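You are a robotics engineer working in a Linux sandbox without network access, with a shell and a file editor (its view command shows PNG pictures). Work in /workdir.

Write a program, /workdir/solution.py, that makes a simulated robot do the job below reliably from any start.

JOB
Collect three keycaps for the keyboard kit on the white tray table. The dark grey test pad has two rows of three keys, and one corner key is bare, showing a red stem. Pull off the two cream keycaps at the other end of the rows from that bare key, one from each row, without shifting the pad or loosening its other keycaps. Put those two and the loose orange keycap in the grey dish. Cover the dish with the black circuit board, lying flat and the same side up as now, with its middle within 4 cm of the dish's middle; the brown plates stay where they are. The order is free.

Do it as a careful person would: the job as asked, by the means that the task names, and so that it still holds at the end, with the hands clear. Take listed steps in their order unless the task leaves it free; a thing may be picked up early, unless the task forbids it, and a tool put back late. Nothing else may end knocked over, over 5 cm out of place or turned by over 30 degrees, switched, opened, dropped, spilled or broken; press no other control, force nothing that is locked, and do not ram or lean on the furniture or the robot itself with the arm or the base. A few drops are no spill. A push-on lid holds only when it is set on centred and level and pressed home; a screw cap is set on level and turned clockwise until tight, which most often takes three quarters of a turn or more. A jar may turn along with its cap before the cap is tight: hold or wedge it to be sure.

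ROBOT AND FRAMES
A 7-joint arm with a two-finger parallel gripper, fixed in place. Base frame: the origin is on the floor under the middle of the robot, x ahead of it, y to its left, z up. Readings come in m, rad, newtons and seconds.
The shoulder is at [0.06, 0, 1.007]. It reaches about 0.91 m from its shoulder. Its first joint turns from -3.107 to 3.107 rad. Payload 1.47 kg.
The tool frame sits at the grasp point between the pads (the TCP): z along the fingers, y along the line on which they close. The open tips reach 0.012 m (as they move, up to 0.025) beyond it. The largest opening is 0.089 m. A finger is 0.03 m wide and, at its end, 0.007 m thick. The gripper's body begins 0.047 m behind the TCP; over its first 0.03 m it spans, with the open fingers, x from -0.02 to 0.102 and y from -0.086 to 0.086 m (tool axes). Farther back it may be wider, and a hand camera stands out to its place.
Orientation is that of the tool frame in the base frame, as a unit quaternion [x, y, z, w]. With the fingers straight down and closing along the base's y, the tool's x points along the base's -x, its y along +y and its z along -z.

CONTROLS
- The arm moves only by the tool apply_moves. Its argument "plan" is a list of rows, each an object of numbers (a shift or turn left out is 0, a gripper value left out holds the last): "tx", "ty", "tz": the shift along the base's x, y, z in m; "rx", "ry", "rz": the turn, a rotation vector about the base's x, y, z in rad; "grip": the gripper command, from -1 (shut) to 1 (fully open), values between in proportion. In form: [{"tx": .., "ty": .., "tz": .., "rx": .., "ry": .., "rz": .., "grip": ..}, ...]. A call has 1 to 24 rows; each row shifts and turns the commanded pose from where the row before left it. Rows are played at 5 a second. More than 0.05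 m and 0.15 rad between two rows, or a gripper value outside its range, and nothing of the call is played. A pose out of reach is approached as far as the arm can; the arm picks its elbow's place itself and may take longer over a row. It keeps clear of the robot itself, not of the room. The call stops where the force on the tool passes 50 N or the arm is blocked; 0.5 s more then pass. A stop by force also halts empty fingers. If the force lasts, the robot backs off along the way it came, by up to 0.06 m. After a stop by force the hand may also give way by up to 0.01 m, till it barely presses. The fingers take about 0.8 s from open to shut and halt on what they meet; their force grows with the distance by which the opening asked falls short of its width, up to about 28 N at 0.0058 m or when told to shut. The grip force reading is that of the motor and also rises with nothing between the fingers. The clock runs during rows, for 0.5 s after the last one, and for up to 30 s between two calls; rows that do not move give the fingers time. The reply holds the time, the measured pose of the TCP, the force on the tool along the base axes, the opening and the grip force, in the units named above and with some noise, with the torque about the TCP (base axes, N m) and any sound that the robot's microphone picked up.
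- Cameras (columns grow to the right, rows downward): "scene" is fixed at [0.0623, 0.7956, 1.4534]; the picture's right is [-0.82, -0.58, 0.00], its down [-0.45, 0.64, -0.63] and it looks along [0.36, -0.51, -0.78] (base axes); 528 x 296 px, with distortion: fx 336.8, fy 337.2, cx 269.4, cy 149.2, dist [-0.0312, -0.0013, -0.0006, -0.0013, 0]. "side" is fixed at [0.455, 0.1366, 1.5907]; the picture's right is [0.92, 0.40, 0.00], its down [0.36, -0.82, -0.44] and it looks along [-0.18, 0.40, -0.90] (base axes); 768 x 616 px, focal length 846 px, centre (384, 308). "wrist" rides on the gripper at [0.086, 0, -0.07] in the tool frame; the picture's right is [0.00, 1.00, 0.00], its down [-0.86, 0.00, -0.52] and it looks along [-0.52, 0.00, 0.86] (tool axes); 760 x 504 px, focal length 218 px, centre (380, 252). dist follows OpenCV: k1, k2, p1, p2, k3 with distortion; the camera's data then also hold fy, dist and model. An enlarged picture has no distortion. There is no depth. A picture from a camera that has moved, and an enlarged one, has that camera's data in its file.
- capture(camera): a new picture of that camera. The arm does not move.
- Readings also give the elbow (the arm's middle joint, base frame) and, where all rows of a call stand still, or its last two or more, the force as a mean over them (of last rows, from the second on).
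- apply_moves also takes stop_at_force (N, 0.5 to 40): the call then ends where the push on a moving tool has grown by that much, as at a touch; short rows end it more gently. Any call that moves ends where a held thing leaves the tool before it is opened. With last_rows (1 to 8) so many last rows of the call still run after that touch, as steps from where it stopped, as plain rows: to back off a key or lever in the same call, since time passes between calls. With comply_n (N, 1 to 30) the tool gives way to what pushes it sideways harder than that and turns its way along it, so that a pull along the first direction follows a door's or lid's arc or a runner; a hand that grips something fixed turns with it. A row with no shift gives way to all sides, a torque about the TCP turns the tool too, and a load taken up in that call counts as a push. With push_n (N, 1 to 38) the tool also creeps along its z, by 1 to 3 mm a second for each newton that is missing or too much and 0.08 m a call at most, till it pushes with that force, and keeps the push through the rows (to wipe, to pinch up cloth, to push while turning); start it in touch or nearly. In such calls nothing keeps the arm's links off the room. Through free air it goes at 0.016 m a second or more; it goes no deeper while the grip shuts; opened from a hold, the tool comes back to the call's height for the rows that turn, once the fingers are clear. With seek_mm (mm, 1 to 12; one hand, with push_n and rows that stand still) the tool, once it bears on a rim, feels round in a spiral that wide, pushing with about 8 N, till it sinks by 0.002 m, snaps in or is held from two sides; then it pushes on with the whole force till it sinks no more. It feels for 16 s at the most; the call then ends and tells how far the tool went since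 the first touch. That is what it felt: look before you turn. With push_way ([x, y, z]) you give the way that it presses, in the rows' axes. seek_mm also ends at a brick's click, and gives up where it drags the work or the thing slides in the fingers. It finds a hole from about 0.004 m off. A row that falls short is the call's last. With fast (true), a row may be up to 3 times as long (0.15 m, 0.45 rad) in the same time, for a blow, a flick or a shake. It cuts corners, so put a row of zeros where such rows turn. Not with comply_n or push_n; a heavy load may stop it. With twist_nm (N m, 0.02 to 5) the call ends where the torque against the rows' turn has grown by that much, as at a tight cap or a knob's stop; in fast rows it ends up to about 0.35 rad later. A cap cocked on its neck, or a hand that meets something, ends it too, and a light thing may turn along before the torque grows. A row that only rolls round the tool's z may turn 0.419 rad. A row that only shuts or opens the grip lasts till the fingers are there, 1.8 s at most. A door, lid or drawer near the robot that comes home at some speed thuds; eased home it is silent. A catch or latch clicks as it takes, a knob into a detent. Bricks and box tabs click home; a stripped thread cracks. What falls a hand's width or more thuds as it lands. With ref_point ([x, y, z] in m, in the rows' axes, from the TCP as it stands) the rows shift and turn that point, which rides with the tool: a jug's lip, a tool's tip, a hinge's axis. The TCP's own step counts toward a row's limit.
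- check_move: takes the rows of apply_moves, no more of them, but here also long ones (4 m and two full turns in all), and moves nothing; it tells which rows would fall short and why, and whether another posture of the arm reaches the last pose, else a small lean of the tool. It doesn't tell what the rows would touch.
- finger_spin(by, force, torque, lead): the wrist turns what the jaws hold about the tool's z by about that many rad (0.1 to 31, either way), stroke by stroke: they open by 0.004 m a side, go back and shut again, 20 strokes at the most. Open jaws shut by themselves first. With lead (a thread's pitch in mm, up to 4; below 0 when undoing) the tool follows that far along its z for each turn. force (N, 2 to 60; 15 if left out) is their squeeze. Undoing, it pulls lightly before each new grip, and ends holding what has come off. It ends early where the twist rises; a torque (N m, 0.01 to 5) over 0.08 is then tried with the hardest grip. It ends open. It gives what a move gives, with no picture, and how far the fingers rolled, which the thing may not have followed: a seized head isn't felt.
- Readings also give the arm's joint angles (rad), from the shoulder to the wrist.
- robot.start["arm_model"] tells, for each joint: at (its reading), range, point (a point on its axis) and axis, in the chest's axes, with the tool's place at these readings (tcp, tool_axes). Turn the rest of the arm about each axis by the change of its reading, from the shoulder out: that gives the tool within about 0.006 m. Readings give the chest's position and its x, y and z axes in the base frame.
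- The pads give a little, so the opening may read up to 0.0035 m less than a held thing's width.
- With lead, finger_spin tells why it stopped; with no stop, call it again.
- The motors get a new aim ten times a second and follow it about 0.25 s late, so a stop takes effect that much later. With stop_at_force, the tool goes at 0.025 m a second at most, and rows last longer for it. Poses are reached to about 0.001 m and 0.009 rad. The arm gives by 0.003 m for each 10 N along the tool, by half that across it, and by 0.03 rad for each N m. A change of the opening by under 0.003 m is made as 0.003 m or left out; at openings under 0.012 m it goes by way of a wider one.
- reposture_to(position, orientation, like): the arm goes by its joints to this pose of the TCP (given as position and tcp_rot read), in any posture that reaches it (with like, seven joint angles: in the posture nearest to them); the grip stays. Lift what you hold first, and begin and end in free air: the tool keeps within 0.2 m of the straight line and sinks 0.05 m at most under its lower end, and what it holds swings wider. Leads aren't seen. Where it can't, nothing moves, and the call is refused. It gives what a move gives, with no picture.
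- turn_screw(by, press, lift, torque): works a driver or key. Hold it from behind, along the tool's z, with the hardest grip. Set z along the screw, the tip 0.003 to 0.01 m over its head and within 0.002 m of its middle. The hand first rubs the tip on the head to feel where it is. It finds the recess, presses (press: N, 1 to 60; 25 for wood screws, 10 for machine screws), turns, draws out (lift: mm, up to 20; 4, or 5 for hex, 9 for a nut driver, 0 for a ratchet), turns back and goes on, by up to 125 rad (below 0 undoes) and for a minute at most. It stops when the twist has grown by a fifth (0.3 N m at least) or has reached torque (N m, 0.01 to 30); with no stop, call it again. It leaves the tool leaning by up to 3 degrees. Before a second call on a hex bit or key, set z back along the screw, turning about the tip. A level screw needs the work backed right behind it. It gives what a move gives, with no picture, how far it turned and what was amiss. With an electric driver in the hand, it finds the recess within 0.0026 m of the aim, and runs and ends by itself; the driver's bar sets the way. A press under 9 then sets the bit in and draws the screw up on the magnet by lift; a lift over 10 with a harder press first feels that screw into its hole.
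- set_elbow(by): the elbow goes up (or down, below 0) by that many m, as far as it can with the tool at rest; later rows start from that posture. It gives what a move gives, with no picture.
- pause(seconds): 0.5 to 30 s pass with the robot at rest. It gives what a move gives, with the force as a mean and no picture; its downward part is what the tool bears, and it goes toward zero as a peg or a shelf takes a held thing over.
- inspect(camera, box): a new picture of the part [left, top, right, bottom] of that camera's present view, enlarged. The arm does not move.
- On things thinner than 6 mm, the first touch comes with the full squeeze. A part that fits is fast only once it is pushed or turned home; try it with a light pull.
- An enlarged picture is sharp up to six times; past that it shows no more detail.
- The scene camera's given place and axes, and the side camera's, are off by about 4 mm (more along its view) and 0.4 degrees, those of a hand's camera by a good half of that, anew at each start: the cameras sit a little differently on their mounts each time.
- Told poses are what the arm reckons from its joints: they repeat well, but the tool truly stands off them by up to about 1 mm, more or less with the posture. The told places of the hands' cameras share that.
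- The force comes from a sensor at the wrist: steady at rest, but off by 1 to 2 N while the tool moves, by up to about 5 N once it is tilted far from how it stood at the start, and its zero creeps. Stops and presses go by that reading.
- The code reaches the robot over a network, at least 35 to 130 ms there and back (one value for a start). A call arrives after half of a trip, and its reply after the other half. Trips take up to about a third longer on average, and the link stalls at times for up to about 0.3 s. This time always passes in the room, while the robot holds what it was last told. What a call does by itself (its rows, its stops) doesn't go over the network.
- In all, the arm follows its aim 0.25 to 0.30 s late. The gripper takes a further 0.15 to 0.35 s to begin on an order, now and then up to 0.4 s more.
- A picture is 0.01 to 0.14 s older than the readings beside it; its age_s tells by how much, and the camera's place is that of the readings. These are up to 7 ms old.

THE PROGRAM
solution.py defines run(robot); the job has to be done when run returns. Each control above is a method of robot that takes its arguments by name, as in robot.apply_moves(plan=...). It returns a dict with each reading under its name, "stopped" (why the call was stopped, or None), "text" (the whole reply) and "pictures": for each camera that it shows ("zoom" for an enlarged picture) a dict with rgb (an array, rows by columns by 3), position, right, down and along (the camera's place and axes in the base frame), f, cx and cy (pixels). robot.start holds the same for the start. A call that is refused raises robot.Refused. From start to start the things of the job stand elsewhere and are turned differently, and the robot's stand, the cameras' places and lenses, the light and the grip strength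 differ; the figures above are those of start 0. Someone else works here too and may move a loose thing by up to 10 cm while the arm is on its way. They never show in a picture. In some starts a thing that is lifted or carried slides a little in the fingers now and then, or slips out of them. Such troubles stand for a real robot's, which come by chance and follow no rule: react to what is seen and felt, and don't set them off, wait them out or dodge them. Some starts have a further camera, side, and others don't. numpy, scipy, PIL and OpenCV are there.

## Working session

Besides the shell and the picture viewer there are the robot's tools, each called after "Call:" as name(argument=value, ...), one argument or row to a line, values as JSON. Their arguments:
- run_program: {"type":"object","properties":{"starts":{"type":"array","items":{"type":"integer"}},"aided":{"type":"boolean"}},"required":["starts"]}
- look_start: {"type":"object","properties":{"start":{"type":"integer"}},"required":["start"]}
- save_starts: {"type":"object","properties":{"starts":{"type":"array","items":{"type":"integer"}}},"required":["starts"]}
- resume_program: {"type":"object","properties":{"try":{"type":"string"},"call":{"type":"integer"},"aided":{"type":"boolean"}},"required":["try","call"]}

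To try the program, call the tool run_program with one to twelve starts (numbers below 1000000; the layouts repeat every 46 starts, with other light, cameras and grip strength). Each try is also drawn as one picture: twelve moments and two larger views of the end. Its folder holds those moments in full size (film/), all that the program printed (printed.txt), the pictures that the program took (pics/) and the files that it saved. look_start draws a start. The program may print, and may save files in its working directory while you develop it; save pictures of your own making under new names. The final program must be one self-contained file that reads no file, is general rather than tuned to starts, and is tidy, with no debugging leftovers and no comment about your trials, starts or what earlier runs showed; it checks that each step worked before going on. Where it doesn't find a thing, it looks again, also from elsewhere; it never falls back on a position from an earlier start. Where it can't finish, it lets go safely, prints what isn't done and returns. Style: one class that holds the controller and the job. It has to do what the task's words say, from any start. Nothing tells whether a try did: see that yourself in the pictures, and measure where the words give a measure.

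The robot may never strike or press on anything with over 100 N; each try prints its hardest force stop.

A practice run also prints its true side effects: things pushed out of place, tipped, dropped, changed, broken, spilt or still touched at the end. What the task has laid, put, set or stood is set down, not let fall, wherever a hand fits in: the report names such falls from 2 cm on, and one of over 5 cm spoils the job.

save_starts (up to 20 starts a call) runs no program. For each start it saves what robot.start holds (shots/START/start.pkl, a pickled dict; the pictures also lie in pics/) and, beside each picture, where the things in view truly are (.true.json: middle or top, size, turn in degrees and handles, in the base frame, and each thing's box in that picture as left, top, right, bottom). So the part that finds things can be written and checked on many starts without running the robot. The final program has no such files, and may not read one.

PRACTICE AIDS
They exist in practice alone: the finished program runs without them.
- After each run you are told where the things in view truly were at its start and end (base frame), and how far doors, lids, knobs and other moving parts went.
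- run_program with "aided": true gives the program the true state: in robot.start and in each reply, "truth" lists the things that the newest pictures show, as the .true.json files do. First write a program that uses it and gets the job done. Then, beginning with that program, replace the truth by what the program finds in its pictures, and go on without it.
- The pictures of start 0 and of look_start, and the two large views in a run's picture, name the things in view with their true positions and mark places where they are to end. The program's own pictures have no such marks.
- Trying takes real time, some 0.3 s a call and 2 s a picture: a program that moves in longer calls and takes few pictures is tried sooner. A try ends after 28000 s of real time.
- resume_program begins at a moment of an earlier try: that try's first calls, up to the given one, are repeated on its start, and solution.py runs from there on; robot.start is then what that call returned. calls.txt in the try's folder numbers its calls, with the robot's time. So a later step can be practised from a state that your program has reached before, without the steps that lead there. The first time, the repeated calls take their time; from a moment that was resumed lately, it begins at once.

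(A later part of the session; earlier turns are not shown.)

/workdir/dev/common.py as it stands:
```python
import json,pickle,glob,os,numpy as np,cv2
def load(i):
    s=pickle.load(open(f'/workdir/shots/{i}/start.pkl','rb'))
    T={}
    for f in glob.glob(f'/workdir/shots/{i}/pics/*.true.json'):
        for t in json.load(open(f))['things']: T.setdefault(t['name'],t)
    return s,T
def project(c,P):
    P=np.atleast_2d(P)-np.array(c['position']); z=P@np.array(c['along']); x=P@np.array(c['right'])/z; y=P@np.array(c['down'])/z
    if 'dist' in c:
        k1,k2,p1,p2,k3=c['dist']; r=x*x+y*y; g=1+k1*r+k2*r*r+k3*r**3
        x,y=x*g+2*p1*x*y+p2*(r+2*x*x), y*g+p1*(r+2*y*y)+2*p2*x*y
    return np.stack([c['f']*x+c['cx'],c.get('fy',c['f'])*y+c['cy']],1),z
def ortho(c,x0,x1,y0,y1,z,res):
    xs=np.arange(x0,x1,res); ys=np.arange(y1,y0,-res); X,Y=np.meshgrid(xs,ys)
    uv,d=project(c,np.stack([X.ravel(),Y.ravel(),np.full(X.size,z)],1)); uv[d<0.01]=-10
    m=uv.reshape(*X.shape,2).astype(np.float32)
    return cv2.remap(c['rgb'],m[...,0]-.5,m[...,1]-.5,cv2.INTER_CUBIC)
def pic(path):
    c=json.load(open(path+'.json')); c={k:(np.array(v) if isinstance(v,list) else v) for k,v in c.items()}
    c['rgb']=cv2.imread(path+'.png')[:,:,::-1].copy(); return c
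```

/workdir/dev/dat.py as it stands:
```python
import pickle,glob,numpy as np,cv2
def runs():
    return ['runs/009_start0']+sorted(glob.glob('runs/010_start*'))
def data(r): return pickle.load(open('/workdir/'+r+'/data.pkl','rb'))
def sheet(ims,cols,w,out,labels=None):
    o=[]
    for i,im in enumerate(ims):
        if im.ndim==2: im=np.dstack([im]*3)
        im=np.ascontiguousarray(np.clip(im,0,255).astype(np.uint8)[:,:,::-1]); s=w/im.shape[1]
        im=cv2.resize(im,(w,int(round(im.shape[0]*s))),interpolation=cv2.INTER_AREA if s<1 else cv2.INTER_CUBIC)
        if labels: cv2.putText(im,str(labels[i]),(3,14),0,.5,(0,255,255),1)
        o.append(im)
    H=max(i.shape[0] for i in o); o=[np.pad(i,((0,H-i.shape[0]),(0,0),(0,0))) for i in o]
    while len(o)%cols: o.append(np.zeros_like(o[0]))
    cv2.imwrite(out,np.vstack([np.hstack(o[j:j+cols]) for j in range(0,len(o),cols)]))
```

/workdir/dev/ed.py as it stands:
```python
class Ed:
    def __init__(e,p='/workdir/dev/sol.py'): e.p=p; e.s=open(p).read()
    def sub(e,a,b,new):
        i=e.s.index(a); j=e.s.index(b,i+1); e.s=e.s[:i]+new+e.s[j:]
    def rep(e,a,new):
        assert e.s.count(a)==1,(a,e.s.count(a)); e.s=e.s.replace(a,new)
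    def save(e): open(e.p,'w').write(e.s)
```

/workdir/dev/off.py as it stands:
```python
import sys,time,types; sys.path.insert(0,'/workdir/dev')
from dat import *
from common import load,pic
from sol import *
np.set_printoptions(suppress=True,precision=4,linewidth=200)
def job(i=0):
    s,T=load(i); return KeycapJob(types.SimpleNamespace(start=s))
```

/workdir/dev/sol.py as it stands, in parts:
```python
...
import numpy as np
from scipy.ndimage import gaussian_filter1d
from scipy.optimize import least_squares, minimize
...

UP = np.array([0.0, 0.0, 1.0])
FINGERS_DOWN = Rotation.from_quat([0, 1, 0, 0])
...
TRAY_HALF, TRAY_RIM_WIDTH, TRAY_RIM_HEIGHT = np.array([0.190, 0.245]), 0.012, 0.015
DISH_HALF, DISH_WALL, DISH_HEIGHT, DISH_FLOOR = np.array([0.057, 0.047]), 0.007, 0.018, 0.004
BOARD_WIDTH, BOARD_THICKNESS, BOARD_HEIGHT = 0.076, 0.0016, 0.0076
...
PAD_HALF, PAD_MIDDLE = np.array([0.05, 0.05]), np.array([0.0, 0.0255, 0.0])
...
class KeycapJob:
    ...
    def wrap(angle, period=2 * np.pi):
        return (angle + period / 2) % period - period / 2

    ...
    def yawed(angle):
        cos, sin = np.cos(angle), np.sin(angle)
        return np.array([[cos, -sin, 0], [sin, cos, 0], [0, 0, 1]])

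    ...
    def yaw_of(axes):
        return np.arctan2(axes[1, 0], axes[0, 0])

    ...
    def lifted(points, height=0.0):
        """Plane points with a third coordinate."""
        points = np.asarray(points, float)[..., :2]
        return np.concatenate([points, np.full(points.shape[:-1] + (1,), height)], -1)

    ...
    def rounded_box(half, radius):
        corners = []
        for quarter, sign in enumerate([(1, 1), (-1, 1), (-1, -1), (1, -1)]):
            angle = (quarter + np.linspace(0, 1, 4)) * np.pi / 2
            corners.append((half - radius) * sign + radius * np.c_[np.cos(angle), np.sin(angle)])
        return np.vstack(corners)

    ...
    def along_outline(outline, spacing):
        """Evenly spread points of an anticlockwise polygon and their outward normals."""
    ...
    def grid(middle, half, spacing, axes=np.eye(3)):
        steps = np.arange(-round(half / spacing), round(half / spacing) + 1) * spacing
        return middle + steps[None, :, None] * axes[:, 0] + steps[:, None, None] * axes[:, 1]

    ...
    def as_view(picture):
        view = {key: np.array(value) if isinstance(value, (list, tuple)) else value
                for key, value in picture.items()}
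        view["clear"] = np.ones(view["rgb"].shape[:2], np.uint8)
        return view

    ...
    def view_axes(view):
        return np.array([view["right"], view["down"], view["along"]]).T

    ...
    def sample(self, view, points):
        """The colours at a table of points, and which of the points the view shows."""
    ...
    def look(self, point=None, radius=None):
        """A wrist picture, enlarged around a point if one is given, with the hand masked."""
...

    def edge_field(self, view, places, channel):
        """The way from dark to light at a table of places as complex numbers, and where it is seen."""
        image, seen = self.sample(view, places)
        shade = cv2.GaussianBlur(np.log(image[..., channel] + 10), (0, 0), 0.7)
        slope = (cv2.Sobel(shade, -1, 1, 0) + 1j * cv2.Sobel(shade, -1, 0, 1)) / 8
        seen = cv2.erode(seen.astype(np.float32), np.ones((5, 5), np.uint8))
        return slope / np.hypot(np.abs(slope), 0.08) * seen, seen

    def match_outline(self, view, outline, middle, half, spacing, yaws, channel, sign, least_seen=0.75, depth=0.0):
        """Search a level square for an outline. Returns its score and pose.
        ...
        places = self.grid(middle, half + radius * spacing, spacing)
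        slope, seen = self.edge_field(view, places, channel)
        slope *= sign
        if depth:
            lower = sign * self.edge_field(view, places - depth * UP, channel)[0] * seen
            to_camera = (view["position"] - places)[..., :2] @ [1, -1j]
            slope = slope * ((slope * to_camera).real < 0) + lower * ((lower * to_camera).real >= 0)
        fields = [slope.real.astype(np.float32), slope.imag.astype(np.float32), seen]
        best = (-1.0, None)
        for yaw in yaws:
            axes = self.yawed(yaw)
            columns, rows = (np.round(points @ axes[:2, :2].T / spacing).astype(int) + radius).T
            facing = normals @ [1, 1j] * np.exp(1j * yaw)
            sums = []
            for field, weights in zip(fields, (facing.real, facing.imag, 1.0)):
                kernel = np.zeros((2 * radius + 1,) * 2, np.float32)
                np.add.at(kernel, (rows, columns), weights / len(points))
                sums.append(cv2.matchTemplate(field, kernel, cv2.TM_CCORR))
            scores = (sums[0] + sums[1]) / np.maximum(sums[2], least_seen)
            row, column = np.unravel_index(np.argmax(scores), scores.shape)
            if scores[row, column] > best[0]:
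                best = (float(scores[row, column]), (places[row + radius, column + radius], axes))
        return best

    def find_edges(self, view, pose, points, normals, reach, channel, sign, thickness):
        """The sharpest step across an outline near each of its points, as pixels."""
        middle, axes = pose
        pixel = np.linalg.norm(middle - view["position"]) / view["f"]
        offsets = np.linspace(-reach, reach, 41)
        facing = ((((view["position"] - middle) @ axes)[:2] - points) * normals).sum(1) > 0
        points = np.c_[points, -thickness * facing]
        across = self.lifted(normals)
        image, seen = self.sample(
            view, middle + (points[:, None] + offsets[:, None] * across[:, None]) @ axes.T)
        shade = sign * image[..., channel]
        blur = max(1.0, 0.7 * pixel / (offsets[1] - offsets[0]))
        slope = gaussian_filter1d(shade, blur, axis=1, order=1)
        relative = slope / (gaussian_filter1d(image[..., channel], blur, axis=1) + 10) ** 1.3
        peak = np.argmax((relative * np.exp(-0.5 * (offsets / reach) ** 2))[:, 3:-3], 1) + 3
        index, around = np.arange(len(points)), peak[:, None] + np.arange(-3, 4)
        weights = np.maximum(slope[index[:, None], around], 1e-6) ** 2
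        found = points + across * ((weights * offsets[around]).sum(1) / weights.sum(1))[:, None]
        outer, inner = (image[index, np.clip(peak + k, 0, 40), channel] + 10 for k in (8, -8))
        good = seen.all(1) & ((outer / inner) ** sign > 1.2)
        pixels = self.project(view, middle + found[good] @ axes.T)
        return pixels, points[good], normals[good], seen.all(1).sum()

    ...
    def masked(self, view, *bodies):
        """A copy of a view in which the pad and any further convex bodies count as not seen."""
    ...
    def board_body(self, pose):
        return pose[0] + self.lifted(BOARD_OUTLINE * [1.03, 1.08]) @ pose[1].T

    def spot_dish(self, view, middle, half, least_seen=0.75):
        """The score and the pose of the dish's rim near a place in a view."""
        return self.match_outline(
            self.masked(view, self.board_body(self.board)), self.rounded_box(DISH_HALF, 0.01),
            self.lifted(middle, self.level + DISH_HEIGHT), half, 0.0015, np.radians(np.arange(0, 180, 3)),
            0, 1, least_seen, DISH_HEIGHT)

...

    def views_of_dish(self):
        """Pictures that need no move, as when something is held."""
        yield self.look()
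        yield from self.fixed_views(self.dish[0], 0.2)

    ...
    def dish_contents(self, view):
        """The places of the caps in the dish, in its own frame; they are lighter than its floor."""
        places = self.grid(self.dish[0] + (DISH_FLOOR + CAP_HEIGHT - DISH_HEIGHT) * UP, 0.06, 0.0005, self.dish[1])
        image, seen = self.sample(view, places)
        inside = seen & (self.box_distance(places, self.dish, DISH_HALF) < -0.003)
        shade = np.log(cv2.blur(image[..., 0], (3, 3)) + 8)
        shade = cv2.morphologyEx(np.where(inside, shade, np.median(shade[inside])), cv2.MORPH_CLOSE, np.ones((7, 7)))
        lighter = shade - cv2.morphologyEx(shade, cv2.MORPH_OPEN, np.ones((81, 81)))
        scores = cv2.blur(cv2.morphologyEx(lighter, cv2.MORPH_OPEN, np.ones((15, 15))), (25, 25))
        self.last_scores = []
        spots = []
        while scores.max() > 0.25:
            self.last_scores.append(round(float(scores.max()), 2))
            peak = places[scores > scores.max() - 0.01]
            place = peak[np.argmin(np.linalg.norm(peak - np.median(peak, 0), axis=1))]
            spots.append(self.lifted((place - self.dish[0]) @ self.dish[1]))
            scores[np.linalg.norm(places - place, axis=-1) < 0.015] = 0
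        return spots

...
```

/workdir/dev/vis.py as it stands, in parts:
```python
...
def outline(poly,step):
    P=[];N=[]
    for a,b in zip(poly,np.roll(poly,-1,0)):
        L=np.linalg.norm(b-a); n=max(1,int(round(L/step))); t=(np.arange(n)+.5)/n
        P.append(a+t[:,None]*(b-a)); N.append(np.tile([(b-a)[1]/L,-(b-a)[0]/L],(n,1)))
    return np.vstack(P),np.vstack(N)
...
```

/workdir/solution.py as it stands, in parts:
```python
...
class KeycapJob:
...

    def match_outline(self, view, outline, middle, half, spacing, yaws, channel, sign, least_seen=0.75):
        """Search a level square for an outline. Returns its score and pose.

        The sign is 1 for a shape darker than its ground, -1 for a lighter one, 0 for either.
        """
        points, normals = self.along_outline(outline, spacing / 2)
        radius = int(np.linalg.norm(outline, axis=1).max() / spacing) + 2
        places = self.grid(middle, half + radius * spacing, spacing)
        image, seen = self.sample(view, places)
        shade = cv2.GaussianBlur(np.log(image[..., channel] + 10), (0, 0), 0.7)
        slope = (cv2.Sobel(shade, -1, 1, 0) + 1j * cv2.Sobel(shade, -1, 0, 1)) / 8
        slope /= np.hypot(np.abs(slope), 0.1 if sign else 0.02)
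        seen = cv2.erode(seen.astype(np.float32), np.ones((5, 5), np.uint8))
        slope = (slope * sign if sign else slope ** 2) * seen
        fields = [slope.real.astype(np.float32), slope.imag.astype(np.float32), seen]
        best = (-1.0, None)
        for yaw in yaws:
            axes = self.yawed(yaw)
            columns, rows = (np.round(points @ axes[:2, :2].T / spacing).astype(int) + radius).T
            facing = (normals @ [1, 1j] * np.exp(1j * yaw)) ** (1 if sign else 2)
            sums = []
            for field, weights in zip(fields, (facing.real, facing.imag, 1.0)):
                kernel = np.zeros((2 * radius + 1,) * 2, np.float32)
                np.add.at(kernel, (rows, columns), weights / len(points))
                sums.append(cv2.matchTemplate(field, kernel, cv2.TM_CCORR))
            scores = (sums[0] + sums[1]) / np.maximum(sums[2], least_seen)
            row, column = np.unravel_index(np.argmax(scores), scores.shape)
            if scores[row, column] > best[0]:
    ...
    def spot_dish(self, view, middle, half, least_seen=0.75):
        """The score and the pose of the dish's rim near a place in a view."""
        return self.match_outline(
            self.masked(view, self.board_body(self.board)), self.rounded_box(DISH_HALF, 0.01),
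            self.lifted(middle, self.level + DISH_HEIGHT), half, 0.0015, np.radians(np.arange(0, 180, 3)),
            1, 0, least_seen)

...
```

```bash
cd /workdir; python3 - <<'E'
import sys; sys.path.insert(0,'/workdir/dev')
from ed import Ed
e=Ed()
e.sub('    def edge_field(','        best = (-1.0, None)','''    def match_outline(self, view, outline, middle, half, spacing, yaws, channel, sign, least_seen=0.75):
        """Search a level square for an outline. Returns its score and pose.

        The sign is 1 for a shape darker than its ground, -1 for a lighter one, and 0 for a dark
        shape with a thin rim that may look either way.
        """
        points, normals = self.along_outline(outline, spacing / 2)
        radius = int(np.linalg.norm(outline, axis=1).max() / spacing) + 2
        places = self.grid(middle, half + radius * spacing, spacing)
        image, seen = self.sample(view, places)
        seen = cv2.erode(seen.astype(np.float32), np.ones((5, 5), np.uint8))
        shade = gaussian_filter(np.log(image[..., channel] + 10), 0.7 if sign else BLUR0)
        slope = (cv2.Sobel(shade, -1, 1, 0) + 1j * cv2.Sobel(shade, -1, 0, 1)) / 8 * seen
        if sign:
            fields = {1: sign * slope / np.hypot(np.abs(slope), 0.1)}
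        else:
            coarse = gaussian_filter(slope, 3)
            fields = {1: MIX * coarse / np.hypot(np.abs(coarse), 0.015),
                      2: (1 - MIX) * gaussian_filter(slope ** 2, BLUR1) / (gaussian_filter(np.abs(slope) ** 2, BLUR1) + EPS ** 2)}
''')
e.sub("            facing = normals @ [1, 1j]","            row, column = np.unravel_index(np.argmax(scores), scores.shape)\n            if scores[row, column] > best[0]","""            facing = normals @ [1, 1j] * np.exp(1j * yaw)

            def mean_along(field, weights):
                kernel = np.zeros((2 * radius + 1,) * 2, np.float32)
                np.add.at(kernel, (rows, columns), weights / len(points))
                return cv2.matchTemplate(field.astype(np.float32) * seen, kernel, cv2.TM_CCORR)

            scores = sum(mean_along(part(field), part(facing ** order)) for order, field in fields.items()
                         for part in (np.real, np.imag)) / np.maximum(mean_along(seen, 1.0), least_seen)
            self.maps.append(scores); self.map_places = places[radius:-radius, radius:-radius]
""")
e.rep("        best = (-1.0, None)\n        for yaw in yaws:","        best = (-1.0, None); self.maps = []\n        for yaw in yaws:")
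e.rep("import gaussian_filter1d","import gaussian_filter, gaussian_filter1d")
e.rep("            0, 1, least_seen, DISH_HEIGHT)","            1, 0, least_seen)")
e.rep("np.array([0.057, 0.047]), 0.007","np.array([0.056, 0.046]), 0.007")
e.rep("UP = np.array","BLUR0, BLUR1, MIX, EPS = 0.5, 0.8, 0.4, 0.02\nUP = np.array")
e.save()
E
cat > dev/t_dish.py <<'E'
import sys; sys.path.insert(0,'/workdir/dev')
from off import *
import sol
cases=[]
j=job(2); j.level=0.7391; j.pad=(np.array([0.5208,0.4253,0.7692]),j.yawed(0)); j.board=j.plates=(np.array([0.2865,0.518,0.7466]),j.yawed(np.radians(92.3)))
FIX=np.array([-0.0011, -0.0006, -0.0003, 0.0009, -0.0034, -0.0011])
def handmask(j,v,w):
    A=j.view_axes(v)@j.mount[1].T; p=v['position']-A@j.mount[0]
    from scipy.spatial.transform import Rotation as R
    j.reading=dict(j.reading,position=p,tcp_rot=R.from_matrix(A).as_quat(),gripper_width=w)
    j.robot=types.SimpleNamespace(start=j.robot.start,capture=lambda camera:{'pictures':{'wrist':v}}); return j.look()
if __name__=='__main__':
  for n in '044 074 076 078 125 127 130 242 263 103'.split():
    j.camera_fix=FIX
    cases.append((n,j,handmask(j,pic('runs/023_start2/pics/%s_wrist'%n),{'242':.066,'263':.0888,'103':.024}.get(n,0.017)),np.array([0.405,0.5,0.757]),np.pi/2))
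  for r in runs()[::2]:
    i=int(r.split('start')[1]); s,T=load(i); k=job(i); k.level=0.74; b=T['black circuit board']; k.board=(np.array(b['centre']),k.yawed(np.radians(92.3))); p=T['six-key test pad']; A=k.yawed(np.radians(p['yaw']))
    k.pad=(k.lifted(p['centre'],0.77)-A@PAD_MIDDLE,A); d=T['grey test dish']; D=data(r)
    for nm in ('survey0','dish0'): cases.append(('%d%s'%(i,nm[0]),k,handmask(k,D[nm],0.0888),k.lifted(d['centre'],0.758),np.radians(d['yaw'])))
    cases.append(('%dc'%i,k,k.as_view(s['pictures']['scene']),k.lifted(d['centre'],0.758),np.radians(d['yaw'])))
  for P in eval(sys.argv[1]):
    sol.BLUR0,sol.BLUR1,sol.MIX,sol.EPS=P; o=[]
    for n,k,v,c,yaw in cases:
        k.spot_dish(v,c,0.1,0.55); M=np.array(k.maps); near=(np.linalg.norm(k.map_places-c,axis=-1)<0.012)[None]&(np.abs(k.wrap(np.radians(np.arange(0,180,3))-yaw,np.pi))<0.2)[:,None,None]
        o.append('%s:%.0f/%.0f'%(n,100*M[near].max(),100*M[~near].max()))
    print(P,' '.join(o),flush=True)
E
python3 dev/t_dish.py "[(0.5,0.8,0.4,0.02),(0.5,0.8,0.0,0.02),(0.5,0.5,0.3,0.03)]"
```

```text
(0.5, 0.8, 0.4, 0.02) 044:86/82 074:76/72 076:76/65 078:80/71 125:79/72 127:80/77 130:80/73 242:50/69 263:75/62 103:78/65 0s:68/68 0d:69/67 0c:65/63 30s:80/70 30d:80/64 30c:73/84 37s:80/67 37d:83/68 37c:78/63 42s:77/74 42d:77/68 42c:63/57 45s:81/61 45d:87/63 45c:63/75 7s:80/73 7d:79/63 7c:77/66
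(0.5, 0.8, 0.0, 0.02) 044:89/83 074:80/72 076:88/68 078:90/70 125:82/71 127:94/70 130:85/73 242:62/66 263:86/67 103:92/71 0s:89/83 0d:93/88 0c:92/71 30s:94/69 30d:94/70 30c:81/78 37s:95/79 37d:93/75 37c:93/69 42s:95/78 42d:93/80 42c:87/72 45s:90/65 45d:90/73 45c:80/68 7s:94/69 7d:93/72 7c:93/79
(0.5, 0.5, 0.3, 0.03) 044:84/79 074:73/68 076:75/58 078:79/69 125:74/67 127:81/71 130:76/69 242:44/61 263:73/57 103:79/58 0s:70/65 0d:74/69 0c:69/59 30s:82/62 30d:82/60 30c:71/80 37s:83/62 37d:81/64 37c:81/62 42s:81/66 42d:79/67 42c:63/58 45s:80/56 45d:82/58 45c:66/72 7s:83/65 7d:81/57 7c:80/64
```

```bash
cd /workdir; python3 - <<'E'
import sys; sys.path.insert(0,'/workdir/dev')
from ed import Ed
e=Ed()
e.sub("            coarse = gaussian_filter(slope, 3)","        best = (-1.0, None)","""            slope = slope - gaussian_filter(slope, MIX)
            fields = {2: gaussian_filter(slope ** 2, BLUR1) / (gaussian_filter(np.abs(slope) ** 2, BLUR1) + EPS ** 2)}
""")
e.save()
E
python3 dev/t_dish.py "[(0.3,0.8,1.5,0.015),(0.3,0.8,1.0,0.015),(0.3,0.6,1.5,0.025),(0.3,0.8,0.7,0.008)]"
```

```text
(0.3, 0.8, 1.5, 0.015) 044:90/69 074:77/58 076:88/66 078:92/70 125:83/75 127:94/64 130:86/74 242:61/53 263:87/62 103:92/61 0s:89/60 0d:94/64 0c:88/55 30s:87/53 30d:88/54 30c:66/57 37s:94/78 37d:87/73 37c:79/53 42s:94/63 42d:92/62 42c:74/59 45s:80/51 45d:85/55 45c:68/57 7s:91/56 7d:85/52 7c:81/76
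(0.3, 0.8, 1.0, 0.015) 044:88/68 074:74/54 076:85/60 078:91/69 125:80/69 127:93/62 130:83/69 242:59/50 263:85/56 103:91/59 0s:87/54 0d:93/59 0c:80/48 30s:81/48 30d:86/49 30c:54/47 37s:92/71 37d:81/64 37c:67/41 42s:92/59 42d:89/56 42c:63/50 45s:68/45 45d:79/48 45c:58/49 7s:87/50 7d:80/49 7c:73/66
(0.3, 0.6, 1.5, 0.025) 044:88/68 074:73/54 076:82/57 078:90/67 125:77/68 127:93/59 130:82/67 242:57/47 263:84/52 103:90/58 0s:84/52 0d:92/58 0c:83/49 30s:80/48 30d:85/49 30c:56/51 37s:92/67 37d:80/64 37c:70/43 42s:92/55 42d:88/53 42c:67/52 45s:69/47 45d:76/48 45c:66/55 7s:86/50 7d:80/48 7c:74/67
(0.3, 0.8, 0.7, 0.008) 044:89/68 074:77/55 076:87/63 078:93/71 125:83/72 127:94/63 130:85/71 242:60/53 263:87/60 103:92/59 0s:88/54 0d:94/61 0c:79/47 30s:83/49 30d:87/50 30c:55/47 37s:93/73 37d:82/66 37c:67/42 42s:93/60 42d:90/58 42c:62/49 45s:70/45 45d:81/50 45c:53/45 7s:88/50 7d:82/50 7c:73/67
```

```bash
cd /workdir; python3 - <<'E'
import sys; sys.path.insert(0,'/workdir/dev')
from ed import Ed
e=Ed()
e.sub('    def match_outline(','    def find_edges(','''    def match_outline(self, view, outline, middle, half, spacing, yaws, channel, sign, least_seen=0.75):
        """Search a level square for an outline. Returns its score and pose.

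        The sign is 1 for a shape darker than its ground, -1 for a lighter one, and 0 for a thin
        rim that may look either way.
        """
        points, normals = self.along_outline(outline, spacing / 2)
        radius = int(np.linalg.norm(outline, axis=1).max() / spacing) + 2
        places = self.grid(middle, half + radius * spacing, spacing)
        image, seen = self.sample(view, places)
        shade = gaussian_filter(np.log(image[..., channel] + 10), 0.7 if sign else 0.3)
        slope = (cv2.Sobel(shade, -1, 1, 0) + 1j * cv2.Sobel(shade, -1, 0, 1)) / 8
        seen = cv2.erode(seen.astype(np.float32), np.ones((5, 5), np.uint8))
        if sign:
            slope = sign * seen * slope / np.hypot(np.abs(slope), 0.1)
        else:
            sharp = slope * seen - gaussian_filter(slope * seen, 1.5)
            slope = seen * gaussian_filter(sharp ** 2, 0.8) / (gaussian_filter(np.abs(sharp) ** 2, 0.8) + 0.0002)
        fields = [slope.real.astype(np.float32), slope.imag.astype(np.float32), seen]
        best = (-1.0, None)
        for yaw in yaws:
            axes = self.yawed(yaw)
            columns, rows = (np.round(points @ axes[:2, :2].T / spacing).astype(int) + radius).T
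            facing = (normals @ [1, 1j] * np.exp(1j * yaw)) ** (1 if sign else 2)
            sums = []
            for field, weights in zip(fields, (facing.real, facing.imag, 1.0)):
                kernel = np.zeros((2 * radius + 1,) * 2, np.float32)
                np.add.at(kernel, (rows, columns), weights / len(points))
                sums.append(cv2.matchTemplate(field, kernel, cv2.TM_CCORR))
            scores = (sums[0] + sums[1]) / np.maximum(sums[2], least_seen)
            row, column = np.unravel_index(np.argmax(scores), scores.shape)
            if scores[row, column] > best[0]:
                best = (float(scores[row, column]), (places[row + radius, column + radius], axes))
        return best

''')
e.rep("BLUR0, BLUR1, MIX, EPS = 0.5, 0.8, 0.4, 0.02\n","")
e.sub("    def spot_dish(","    def views_of_dish(",'''    def spot_dish(self, view, middle, half, least_seen=0.75, yaws=np.radians(np.arange(0, 180, 3))):
        """The score and the pose of the dish's rim near a place in a view."""
        return self.match_outline(
            self.masked(view, self.board_body(self.board)), self.rounded_box(DISH_HALF, 0.01),
            self.lifted(middle, self.level + DISH_HEIGHT), half, 0.0015, yaws, 1, 0, least_seen)

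    def track_dish(self, views):
        """Follow the dish into the first of some views that shows it.

        Returns how far it lies from where it was last seen, or None if none does.
        """
        middle, axes = self.dish
        for view in views:
            score, pose = self.spot_dish(view, middle, 0.009, 0.45, self.yaw_of(axes) + np.radians(np.arange(-6, 7, 2)))
            if score < 0.85:
                other_score, other = self.spot_dish(view, middle, 0.13, 0.6)
                if other_score > max(score + 0.05, 0.7):
                    score, pose = other_score, other
            if score > 0.62:
                turn = self.wrap(self.yaw_of(pose[1]) - self.yaw_of(axes), np.pi)
                self.dish = pose[0], axes @ self.yawed(turn)
                return np.linalg.norm(pose[0] - middle) + 0.05 * abs(turn)
        return None

''')
e.sub("        shade = np.log(cv2.blur(image[..., 0], (3, 3)) + 8)","        self.last_scores = []",'''        red = cv2.morphologyEx(image[..., 0].astype(np.uint8), cv2.MORPH_CLOSE, np.ones((7, 7)))
        red[~inside] = np.median(red[inside])
        lighter = np.log((red + 8.0) / (cv2.medianBlur(red, 121) + 8.0))
        scores = cv2.blur(cv2.morphologyEx(lighter, cv2.MORPH_OPEN, np.ones((13, 13))), (23, 23))
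''')
e.save()
E
python3 - <<'E'
import sys; sys.path.insert(0,'/workdir/dev')
from t_dish import *
for n in '234_zoom 103_wrist 127_wrist 263_wrist'.split():
    j.camera_fix=FIX; v=handmask(j,pic('runs/023_start2/pics/%s'%n),0.024); j.dish=(np.array([0.405,0.5,0.7571]),j.yawed(np.pi/2)); d=j.track_dish([v]); print(n,d,np.round(j.dish_contents(v),3)[:,:2].tolist(),j.last_scores)
for r in runs():
    i=int(r.split('start')[1]); s,T=load(i); k=job(i); k.level=0.74; d=T['grey test dish']; k.dish=(k.lifted(d['centre'],0.758),k.yawed(np.radians(d['yaw']))); v=handmask(k,data(r)['dish0'],0.0888); k.dish_contents(v); print(i,k.last_scores,end='; ')
E
```

```text
234_zoom 0.0014999999999999458 [[0.021, -0.024], [0.019, 0.006]] [0.77, 0.66]
103_wrist 0.0015000000000000013 [[0.02, 0.007], [0.019, -0.023]] [0.69, 0.65]
127_wrist 0.0033541019662496874 [[0.02, -0.023], [0.019, 0.007]] [0.77, 0.72]
263_wrist 0.00509943121824402 [[0.02, -0.023], [0.019, 0.007]] [0.74, 0.7]
0 []; 26 []; 30 []; 33 []; 37 []; 41 []; 42 []; 43 []; 45 []; 47 []; 7 []; 8 []; 
```

```bash
cd /workdir; wc dev/sol.py; sed -n 1,420p dev/sol.py
```

```text
 1194  6711 61420 dev/sol.py
"""Collect three keycaps in the grey dish and cover the dish with the circuit board."""
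import cv2
import numpy as np
from scipy.ndimage import gaussian_filter, gaussian_filter1d
from scipy.optimize import least_squares, minimize
from scipy.spatial.transform import Rotation

UP = np.array([0.0, 0.0, 1.0])
FINGERS_DOWN = Rotation.from_quat([0, 1, 0, 0])
FULL_OPENING = 0.0888
FINGER_WIDTH, FINGER_THICKNESS = 0.030, 0.007

# Shapes in metres, each in its own frame. Heights count from the tray's floor.
TRAY_HALF, TRAY_RIM_WIDTH, TRAY_RIM_HEIGHT = np.array([0.190, 0.245]), 0.012, 0.015
DISH_HALF, DISH_WALL, DISH_HEIGHT, DISH_FLOOR = np.array([0.056, 0.046]), 0.007, 0.018, 0.004
BOARD_WIDTH, BOARD_THICKNESS, BOARD_HEIGHT = 0.076, 0.0016, 0.0076
BOARD_OUTLINE = np.array([
    (93.3, -38), (93.3, -20.3), (89, -20.3), (89, -0.5), (79.8, -0.5), (79.8, 18.3), (51, 18.3),
    (51, 38), (-66, 38), (-66, 18.8), (-51.7, 11.5), (-51.7, -0.3), (-79.5, -0.3),
    (-79.5, -19.5), (-93.3, -19.5), (-93.3, -38)]) / 1000
PLATES_HALF = np.array([0.095, 0.043])
CAP_WIDTH, CAP_TOP_WIDTH, CAP_HEIGHT = 0.018, 0.014, 0.009

# The pad's frame lies amid the key tops, with x along the rows towards the bare key.
KEY_PITCH, KEY_HEIGHT, PAD_HEIGHT = 0.01905, 0.0135, 0.0165
PAD_HALF, PAD_MIDDLE = np.array([0.05, 0.05]), np.array([0.0, 0.0255, 0.0])
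END_KEYS = np.array([(-1, -0.5), (-1, 0.5)]) * KEY_PITCH
OTHER_KEYS = np.array([(0, -0.5), (0, 0.5), (1, 0.5)]) * KEY_PITCH
BARE_KEY = np.array([1, -0.5]) * KEY_PITCH
LEAD_MIDDLE, LEAD_HALF, LEAD_HEIGHT = np.array([0.005, 0.14, 0.0]), np.array([0.03, 0.06]), 0.052


class KeycapJob:
    """The controller, the vision and the steps of the job."""

    def __init__(self, robot):
        self.robot = robot
        self.reading = robot.start
        wrist = self.as_view(robot.start["pictures"]["wrist"])
        self.mount = (self.rotation.inv().apply(wrist["position"] - self.position),
                      self.rotation.inv().as_matrix() @ self.view_axes(wrist))
        self.lens = {key: wrist[key] for key in ("f", "cx", "cy")}
        self.picture_size = wrist["rgb"].shape[1::-1]
        self.camera_fix = np.zeros(6)
        self.level = None
        self.tray = self.plates = self.board = self.dish = self.pad = None
        self.grasp = self.free_force = None
        self.in_dish = []

    # ------------------------------------------------------------------ geometry

    @staticmethod
    def wrap(angle, period=2 * np.pi):
        return (angle + period / 2) % period - period / 2

    @staticmethod
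    def yawed(angle):
        cos, sin = np.cos(angle), np.sin(angle)
        return np.array([[cos, -sin, 0], [sin, cos, 0], [0, 0, 1]])

    @staticmethod
    def yaw_of(axes):
        return np.arctan2(axes[1, 0], axes[0, 0])

    @staticmethod
    def tilt_of(axes):
        return np.arccos(np.clip(axes[2, 2], -1, 1))

    @staticmethod
    def lifted(points, height=0.0):
        """Plane points with a third coordinate."""
        points = np.asarray(points, float)[..., :2]
        return np.concatenate([points, np.full(points.shape[:-1] + (1,), height)], -1)

    @staticmethod
    def rounded_box(half, radius):
        corners = []
        for quarter, sign in enumerate([(1, 1), (-1, 1), (-1, -1), (1, -1)]):
            angle = (quarter + np.linspace(0, 1, 4)) * np.pi / 2
            corners.append((half - radius) * sign + radius * np.c_[np.cos(angle), np.sin(angle)])
        return np.vstack(corners)

    @staticmethod
    def along_outline(outline, spacing):
        """Evenly spread points of an anticlockwise polygon and their outward normals."""
        points, normals = [], []
        for start, end in zip(outline, np.roll(outline, -1, 0)):
            side, length = end - start, np.linalg.norm(end - start)
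            count = max(1, round(length / spacing))
            points.append(start + (np.arange(count)[:, None] + 0.5) / count * side)
            normals.append(np.tile([side[1] / length, -side[0] / length], (count, 1)))
        return np.vstack(points), np.vstack(normals)

    @staticmethod
    def box_distance(points, pose, half):
        """Distance from a rectangle as seen from above, negative inside it."""
        beyond = np.abs((points[..., :2] - pose[0][:2]) @ pose[1][:2, :2]) - half
        return np.linalg.norm(np.maximum(beyond, 0), axis=-1) + np.minimum(beyond.max(-1), 0)

    @staticmethod
    def grid(middle, half, spacing, axes=np.eye(3)):
        steps = np.arange(-round(half / spacing), round(half / spacing) + 1) * spacing
        return middle + steps[None, :, None] * axes[:, 0] + steps[:, None, None] * axes[:, 1]

    @staticmethod
    def tip_reach(opening):
        """How far the fingertips stand beyond the TCP; they swing on links."""
        return np.sqrt(0.055 ** 2 - (opening / 2 - 0.009) ** 2) - 0.030039

    # -------------------------------------------------------------------- motion

    @property
    def position(self):
        return np.array(self.reading["position"])

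    @property
    def rotation(self):
        return Rotation.from_quat(self.reading["tcp_rot"])

    @property
    def opening(self):
        return self.reading["gripper_width"]

    @property
    def heading(self):
        return self.yaw_of((self.rotation * FINGERS_DOWN.inv()).as_matrix())

    @property
    def tips(self):
        return self.position + self.rotation.apply(UP) * self.tip_reach(self.opening)

    @staticmethod
    def tool(axes):
        """Fingers down on a frame and closing along its y; the camera is on its -x side."""
        return Rotation.from_matrix(axes) * FINGERS_DOWN

    @staticmethod
    def row(shift=(0, 0, 0), turn=(0, 0, 0)):
        return dict(zip(("tx", "ty", "tz", "rx", "ry", "rz"), map(float, (*shift, *turn))))

    def play(self, rows, **options):
        """Play any number of rows. Returns why they were stopped, or None."""
        for first in range(0, len(rows), 24):
            self.reading = self.robot.apply_moves(plan=rows[first:first + 24], **options)
            if self.reading["stopped"]:
                break
        return self.reading["stopped"]

    def set_opening(self, opening):
        command = float(np.clip(2 * opening / FULL_OPENING - 1, -1, 1))
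        self.play([{"grip": command}, self.row()])

    def force(self):
        """The mean force on the resting tool."""
        self.reading = self.robot.pause(seconds=0.5)
        return np.array(self.reading["mean force"])

    def overreach(self, position, pointing=-UP, margin=0.008):
        """How far a place lies beyond what the arm reaches with its fingers pointing so."""
        to_shoulder = self.shoulder() - position + 0.247 * pointing
        along = to_shoulder @ pointing
        return np.hypot(along, np.linalg.norm(to_shoulder - along * pointing) - 0.076) - 0.6488 + margin

    def shoulder(self):
        return np.array(self.robot.start["chest position"]) + [0.06, 0, 0]

    def within_reach(self, position):
        outward = self.lifted(position - self.shoulder())
        return position - outward / np.linalg.norm(outward) * max(self.overreach(position, margin=0.02), 0)

    def wrist_turn(self, position, heading):
        """The turn to a heading that keeps the last joint in its range, and what it costs."""
        before, after = (np.arctan2(*(place - self.shoulder())[1::-1])
                         for place in (self.position, position))
        joint = self.reading["joint angles"][6] + self.wrap(after - before)
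        turns = self.wrap(heading - self.heading) + 2 * np.pi * np.arange(-1, 2)
        costs = np.abs(turns) + 60 * np.maximum(np.abs(joint - turns) - 2.85, 0)
        return turns[np.argmin(costs)], costs.min()

    def easiest(self, position, axes, count=2):
        """Of a frame's equivalent turns about its z, the one the wrist takes most easily."""
        choices = [axes @ self.yawed(2 * np.pi * k / count) for k in range(count)]
        return min(choices, key=lambda choice: self.wrist_turn(position, self.yaw_of(choice))[1])

    def move(self, position, rotation=None, step=0.04, tolerance=0.003):
        """Go straight to a pose through free air. Returns whether it was reached."""
        rotation = self.rotation if rotation is None else rotation
        heading = self.yaw_of((rotation * FINGERS_DOWN.inv()).as_matrix())
        for attempt in range(4):
            shift, change = position - self.position, rotation * self.rotation.inv()
            slack = tolerance if attempt < 2 else max(tolerance, 0.0015)
            if np.linalg.norm(shift) < slack and change.magnitude() < max(4 * slack, 0.01):
                return True
            turn = (self.wrist_turn(position, heading)[0] if change.magnitude() > 0.05
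                    else self.wrap(heading - self.heading))
            lean = (Rotation.from_rotvec(-turn * UP) * change).as_rotvec()
            count = int(max(np.linalg.norm(shift) / step,
                            (abs(turn) + np.linalg.norm(lean)) / 0.14)) + 1
            path = [Rotation.from_rotvec(turn * part * UP) * Rotation.from_rotvec(lean * part)
                    for part in np.linspace(0, 1, count + 1)]
            self.play([self.row(shift / count, (after * before.inv()).as_rotvec())
                       for before, after in zip(path, path[1:])] + [self.row()])
        return (np.linalg.norm(position - self.position) < 0.004
                and (rotation * self.rotation.inv()).magnitude() < 0.04)

    def pivot(self, point, turn, shift, count):
        """Turn the tool about a point and shift it, in several rows."""
        arm, step, rows = point - self.position, Rotation.from_rotvec(turn / count), []
        for _ in range(count):
            rows.append(self.row(arm - step.apply(arm) + shift / count, turn / count))
            arm = step.apply(arm)
        self.play(rows)

    def travel(self, position, rotation):
        """Go to a pose with an empty hand: up first, and over everything on the tray."""
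        height = max(self.level + 0.085, position[2])
        if self.position[2] < self.level + 0.08:
            self.move(self.within_reach(self.lifted(self.position, self.level + 0.085)))
        arrived = self.move(self.within_reach(self.lifted(position, height)), rotation)
        return self.move(position, rotation) if position[2] < height else arrived

    def feel(self, direction, distance, step, force=3.0):
        """Advance until something is touched. Returns whether it was."""
        goal = self.position @ direction + distance
        for attempt in range(4):
            left = goal - self.position @ direction
            if left < step:
                break
            count = int(np.ceil(left / step))
            stop = self.play([self.row(direction * left / count)] * count, stop_at_force=force)
            if not stop:
                break
            if "left the tool" not in stop:
                return True
        return False

    def touch_down(self, surface, normal=UP, doubt=0.004):
        """Lower the tips onto a surface. Returns how far above it they met something."""
        if not self.feel(-normal, (self.tips - surface) @ normal - doubt, 0.002):
            self.feel(-normal, 2 * doubt + 0.001, 0.0006)
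        return (self.tips - surface) @ normal

    # ------------------------------------------------------------------ pictures

    @staticmethod
    def as_view(picture):
        view = {key: np.array(value) if isinstance(value, (list, tuple)) else value
                for key, value in picture.items()}
        view["clear"] = np.ones(view["rgb"].shape[:2], np.uint8)
        return view

    @staticmethod
    def view_axes(view):
        return np.array([view["right"], view["down"], view["along"]]).T

    def corrected(self, view, fix):
        """A view with its camera shifted and turned, in the camera's own axes."""
        axes = self.view_axes(view)
        right, down, along = (axes @ Rotation.from_rotvec(fix[3:]).as_matrix()).T
        return dict(view, position=view["position"] + axes @ fix[:3],
                    right=right, down=down, along=along)

    def project(self, view, points):
        local = (points - view["position"]) @ self.view_axes(view)
        x, y = np.moveaxis(local[..., :2] / np.maximum(local[..., 2:], 0.005), -1, 0)
        if view.get("dist") is not None:
            k1, k2, p1, p2, k3 = view["dist"]
            square = np.minimum(x * x + y * y, 2.0)
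            gain = 1 + k1 * square + k2 * square ** 2 + k3 * square ** 3
            x, y = (x * gain + 2 * p1 * x * y + p2 * (square + 2 * x * x),
                    y * gain + 2 * p2 * x * y + p1 * (square + 2 * y * y))
        return np.stack([view["f"] * x + view["cx"], view.get("fy", view["f"]) * y + view["cy"]], -1)

    def onto_plane(self, view, pixels, pose):
        """Where the rays through pixels of an undistorted view meet a frame's xy plane."""
        rays = self.lifted((pixels - [view["cx"], view["cy"]]) / view["f"], 1.0)
        rays, eye = rays @ self.view_axes(view).T @ pose[1], (view["position"] - pose[0]) @ pose[1]
        return eye[..., :2] - rays[..., :2] * eye[..., 2:] / rays[..., 2:]

    def sample(self, view, points):
        """The colours at a table of points, and which of the points the view shows."""
        image = view["rgb"].astype(np.float32)
        pixels = (self.project(view, points) - 0.5).astype(np.float32)
        stride = np.median(np.linalg.norm(np.diff(pixels, axis=1), axis=-1))
        if stride > 1.3:
            image = cv2.GaussianBlur(image, (0, 0), 0.4 * min(stride, 4))
        return (cv2.remap(image, pixels, None, cv2.INTER_LINEAR, borderMode=cv2.BORDER_REPLICATE),
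                cv2.remap(view["clear"], pixels, None, cv2.INTER_NEAREST) > 0)

    def hide(self, view, points):
        """Mark the part of a view behind a convex body as not seen."""
        pixels = np.clip(self.project(view, points), -20000, 20000).astype(np.int32)
        cv2.fillConvexPoly(view["clear"], cv2.convexHull(pixels), 0)

    def look(self, point=None, radius=None):
        """A wrist picture, enlarged around a point if one is given, with the hand masked."""
        picture = None
        if point is not None:
            right, down, along = (self.rotation.as_matrix() @ self.mount[1]).T
            camera = dict(self.lens, right=right, down=down, along=along,
                          position=self.position + self.rotation.apply(self.mount[0]))
            box = self.zoom_box(camera, point, radius, self.picture_size)
            if box:
                picture = self.robot.inspect(camera="wrist", box=box)["pictures"]["zoom"]
        picture = picture or self.robot.capture(camera="wrist")["pictures"]["wrist"]
        view = self.corrected(self.as_view(picture), self.camera_fix)
        inner, tip = self.opening / 2 - 0.004, self.tip_reach(self.opening) + 0.004
        for side in (1, -1):
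            finger = [(x, side * y, z) for x in (-0.019, 0.019) for y, z in (
                (inner, tip), (inner + 0.016, tip), (inner, -0.047), (inner + 0.045, -0.03))]
            self.hide(view, self.position + self.rotation.apply(finger))
        body = [(x, y, z) for x, z in ((0.038, -0.047), (-0.02, -0.08)) for y in (-0.3, 0.3)]
        self.hide(view, self.position + self.rotation.apply(body))
        return view

    def zoom_box(self, camera, point, radius, size):
        pixels = self.project(camera, point + self.lifted(self.rounded_box(np.full(2, radius), radius)))
        low, high = np.clip(pixels.min(0), 0, size), np.clip(pixels.max(0), 0, size)
        return [int(value) for value in (*low, *high)] if (high - low).min() > 30 else None

    def fixed_views(self, point, radius):
        """Enlarged pictures of a place from whichever fixed cameras the room has."""
        for name, picture in self.robot.start["pictures"].items():
            if name != "wrist":
                camera = self.as_view(picture)
                box = self.zoom_box(camera, point, radius, camera["rgb"].shape[1::-1])
                if box:
                    yield self.as_view(self.robot.inspect(camera=name, box=box)["pictures"]["zoom"])

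    def view_from_above(self, point, height, radius, axes=None):
        """Go over a point and look at it from between straight above and the camera's axis."""
        axes = self.yawed(self.heading) if axes is None else axes
        axes = self.easiest(point, axes, 2)
        self.travel(self.within_reach(point + 0.035 * axes[:, 0] + height * UP), self.tool(axes))
        return self.look(point, radius)

    def surveys(self):
        """Wide pictures of the tray, each from another place."""
        middle, axes = self.tray
        near = np.sign((self.shoulder() - middle) @ axes[:, 1]) * axes[:, 1]
        axes = self.easiest(middle, axes)
        for across, nearer, height, turn in ((0.02, 0.12, 0.24, 0), (0.12, 0.08, 0.2, 0),
                                             (-0.02, 0.1, 0.24, np.pi), (0, -0.05, 0.18, np.pi / 2)):
            place = self.lifted(middle + across * axes[:, 0] + nearer * near, self.level + height)
            self.travel(self.within_reach(place), self.tool(axes @ self.yawed(turn)))
            yield self.look()

    # ------------------------------------------------------------------ outlines

    def match_outline(self, view, outline, middle, half, spacing, yaws, channel, sign, least_seen=0.75):
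        """Search a level square for an outline. Returns its score and pose.

        The sign is 1 for a shape darker than its ground, -1 for a lighter one, and 0 for a thin
        rim that may look either way.
        """
        points, normals = self.along_outline(outline, spacing / 2)
        radius = int(np.linalg.norm(outline, axis=1).max() / spacing) + 2
        places = self.grid(middle, half + radius * spacing, spacing)
        image, seen = self.sample(view, places)
        shade = gaussian_filter(np.log(image[..., channel] + 10), 0.7 if sign else 0.3)
        slope = (cv2.Sobel(shade, -1, 1, 0) + 1j * cv2.Sobel(shade, -1, 0, 1)) / 8
        seen = cv2.erode(seen.astype(np.float32), np.ones((5, 5), np.uint8))
        if sign:
            slope = sign * seen * slope / np.hypot(np.abs(slope), 0.1)
        else:
            sharp = slope * seen - gaussian_filter(slope * seen, 1.5)
            slope = seen * gaussian_filter(sharp ** 2, 0.8) / (gaussian_filter(np.abs(sharp) ** 2, 0.8) + 0.0002)
        fields = [slope.real.astype(np.float32), slope.imag.astype(np.float32), seen]
        best = (-1.0, None)
        for yaw in yaws:
            axes = self.yawed(yaw)
            columns, rows = (np.round(points @ axes[:2, :2].T / spacing).astype(int) + radius).T
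            facing = (normals @ [1, 1j] * np.exp(1j * yaw)) ** (1 if sign else 2)
            sums = []
            for field, weights in zip(fields, (facing.real, facing.imag, 1.0)):
                kernel = np.zeros((2 * radius + 1,) * 2, np.float32)
                np.add.at(kernel, (rows, columns), weights / len(points))
                sums.append(cv2.matchTemplate(field, kernel, cv2.TM_CCORR))
            scores = (sums[0] + sums[1]) / np.maximum(sums[2], least_seen)
            row, column = np.unravel_index(np.argmax(scores), scores.shape)
            if scores[row, column] > best[0]:
                best = (float(scores[row, column]), (places[row + radius, column + radius], axes))
        return best

    def find_edges(self, view, pose, points, normals, reach, channel, sign, thickness):
        """The sharpest step across an outline near each of its points, as pixels."""
        middle, axes = pose
        pixel = np.linalg.norm(middle - view["position"]) / view["f"]
        offsets = np.linspace(-reach, reach, 41)
        facing = ((((view["position"] - middle) @ axes)[:2] - points) * normals).sum(1) > 0
        points = np.c_[points, -thickness * facing]
        across = self.lifted(normals)
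        image, seen = self.sample(
            view, middle + (points[:, None] + offsets[:, None] * across[:, None]) @ axes.T)
        shade = sign * image[..., channel]
        blur = max(1.0, 0.7 * pixel / (offsets[1] - offsets[0]))
        slope = gaussian_filter1d(shade, blur, axis=1, order=1)
        relative = slope / (gaussian_filter1d(image[..., channel], blur, axis=1) + 10) ** 1.3
        peak = np.argmax((relative * np.exp(-0.5 * (offsets / reach) ** 2))[:, 3:-3], 1) + 3
        index, around = np.arange(len(points)), peak[:, None] + np.arange(-3, 4)
        weights = np.maximum(slope[index[:, None], around], 1e-6) ** 2
        found = points + across * ((weights * offsets[around]).sum(1) / weights.sum(1))[:, None]
        outer, inner = (image[index, np.clip(peak + k, 0, 40), channel] + 10 for k in (8, -8))
        good = seen.all(1) & ((outer / inner) ** sign > 1.2)
        pixels = self.project(view, middle + found[good] @ axes.T)
        return pixels, points[good], normals[good], seen.all(1).sum()

    def fit_outline(self, views, outline, pose, channel, sign, thickness, freedom):
        """Fit a pose to the edges in views, given how freely it may shift and turn.

        Returns the share of the visible outline that agrees, and the pose.
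        """
        points, normals = self.along_outline(outline, 0.003)
        pixel = np.linalg.norm(pose[0] - views[0]["position"]) / views[0]["f"]
        for reach in np.maximum([0.008, 0.004, 0.002, 0.002], 2.5 * pixel):
            edges = [self.find_edges(view, pose, points, normals, reach, channel, sign, thickness)
                     for view in views]
            if sum(len(edge[0]) for edge in edges) < 20:
                return 0.0, pose
```

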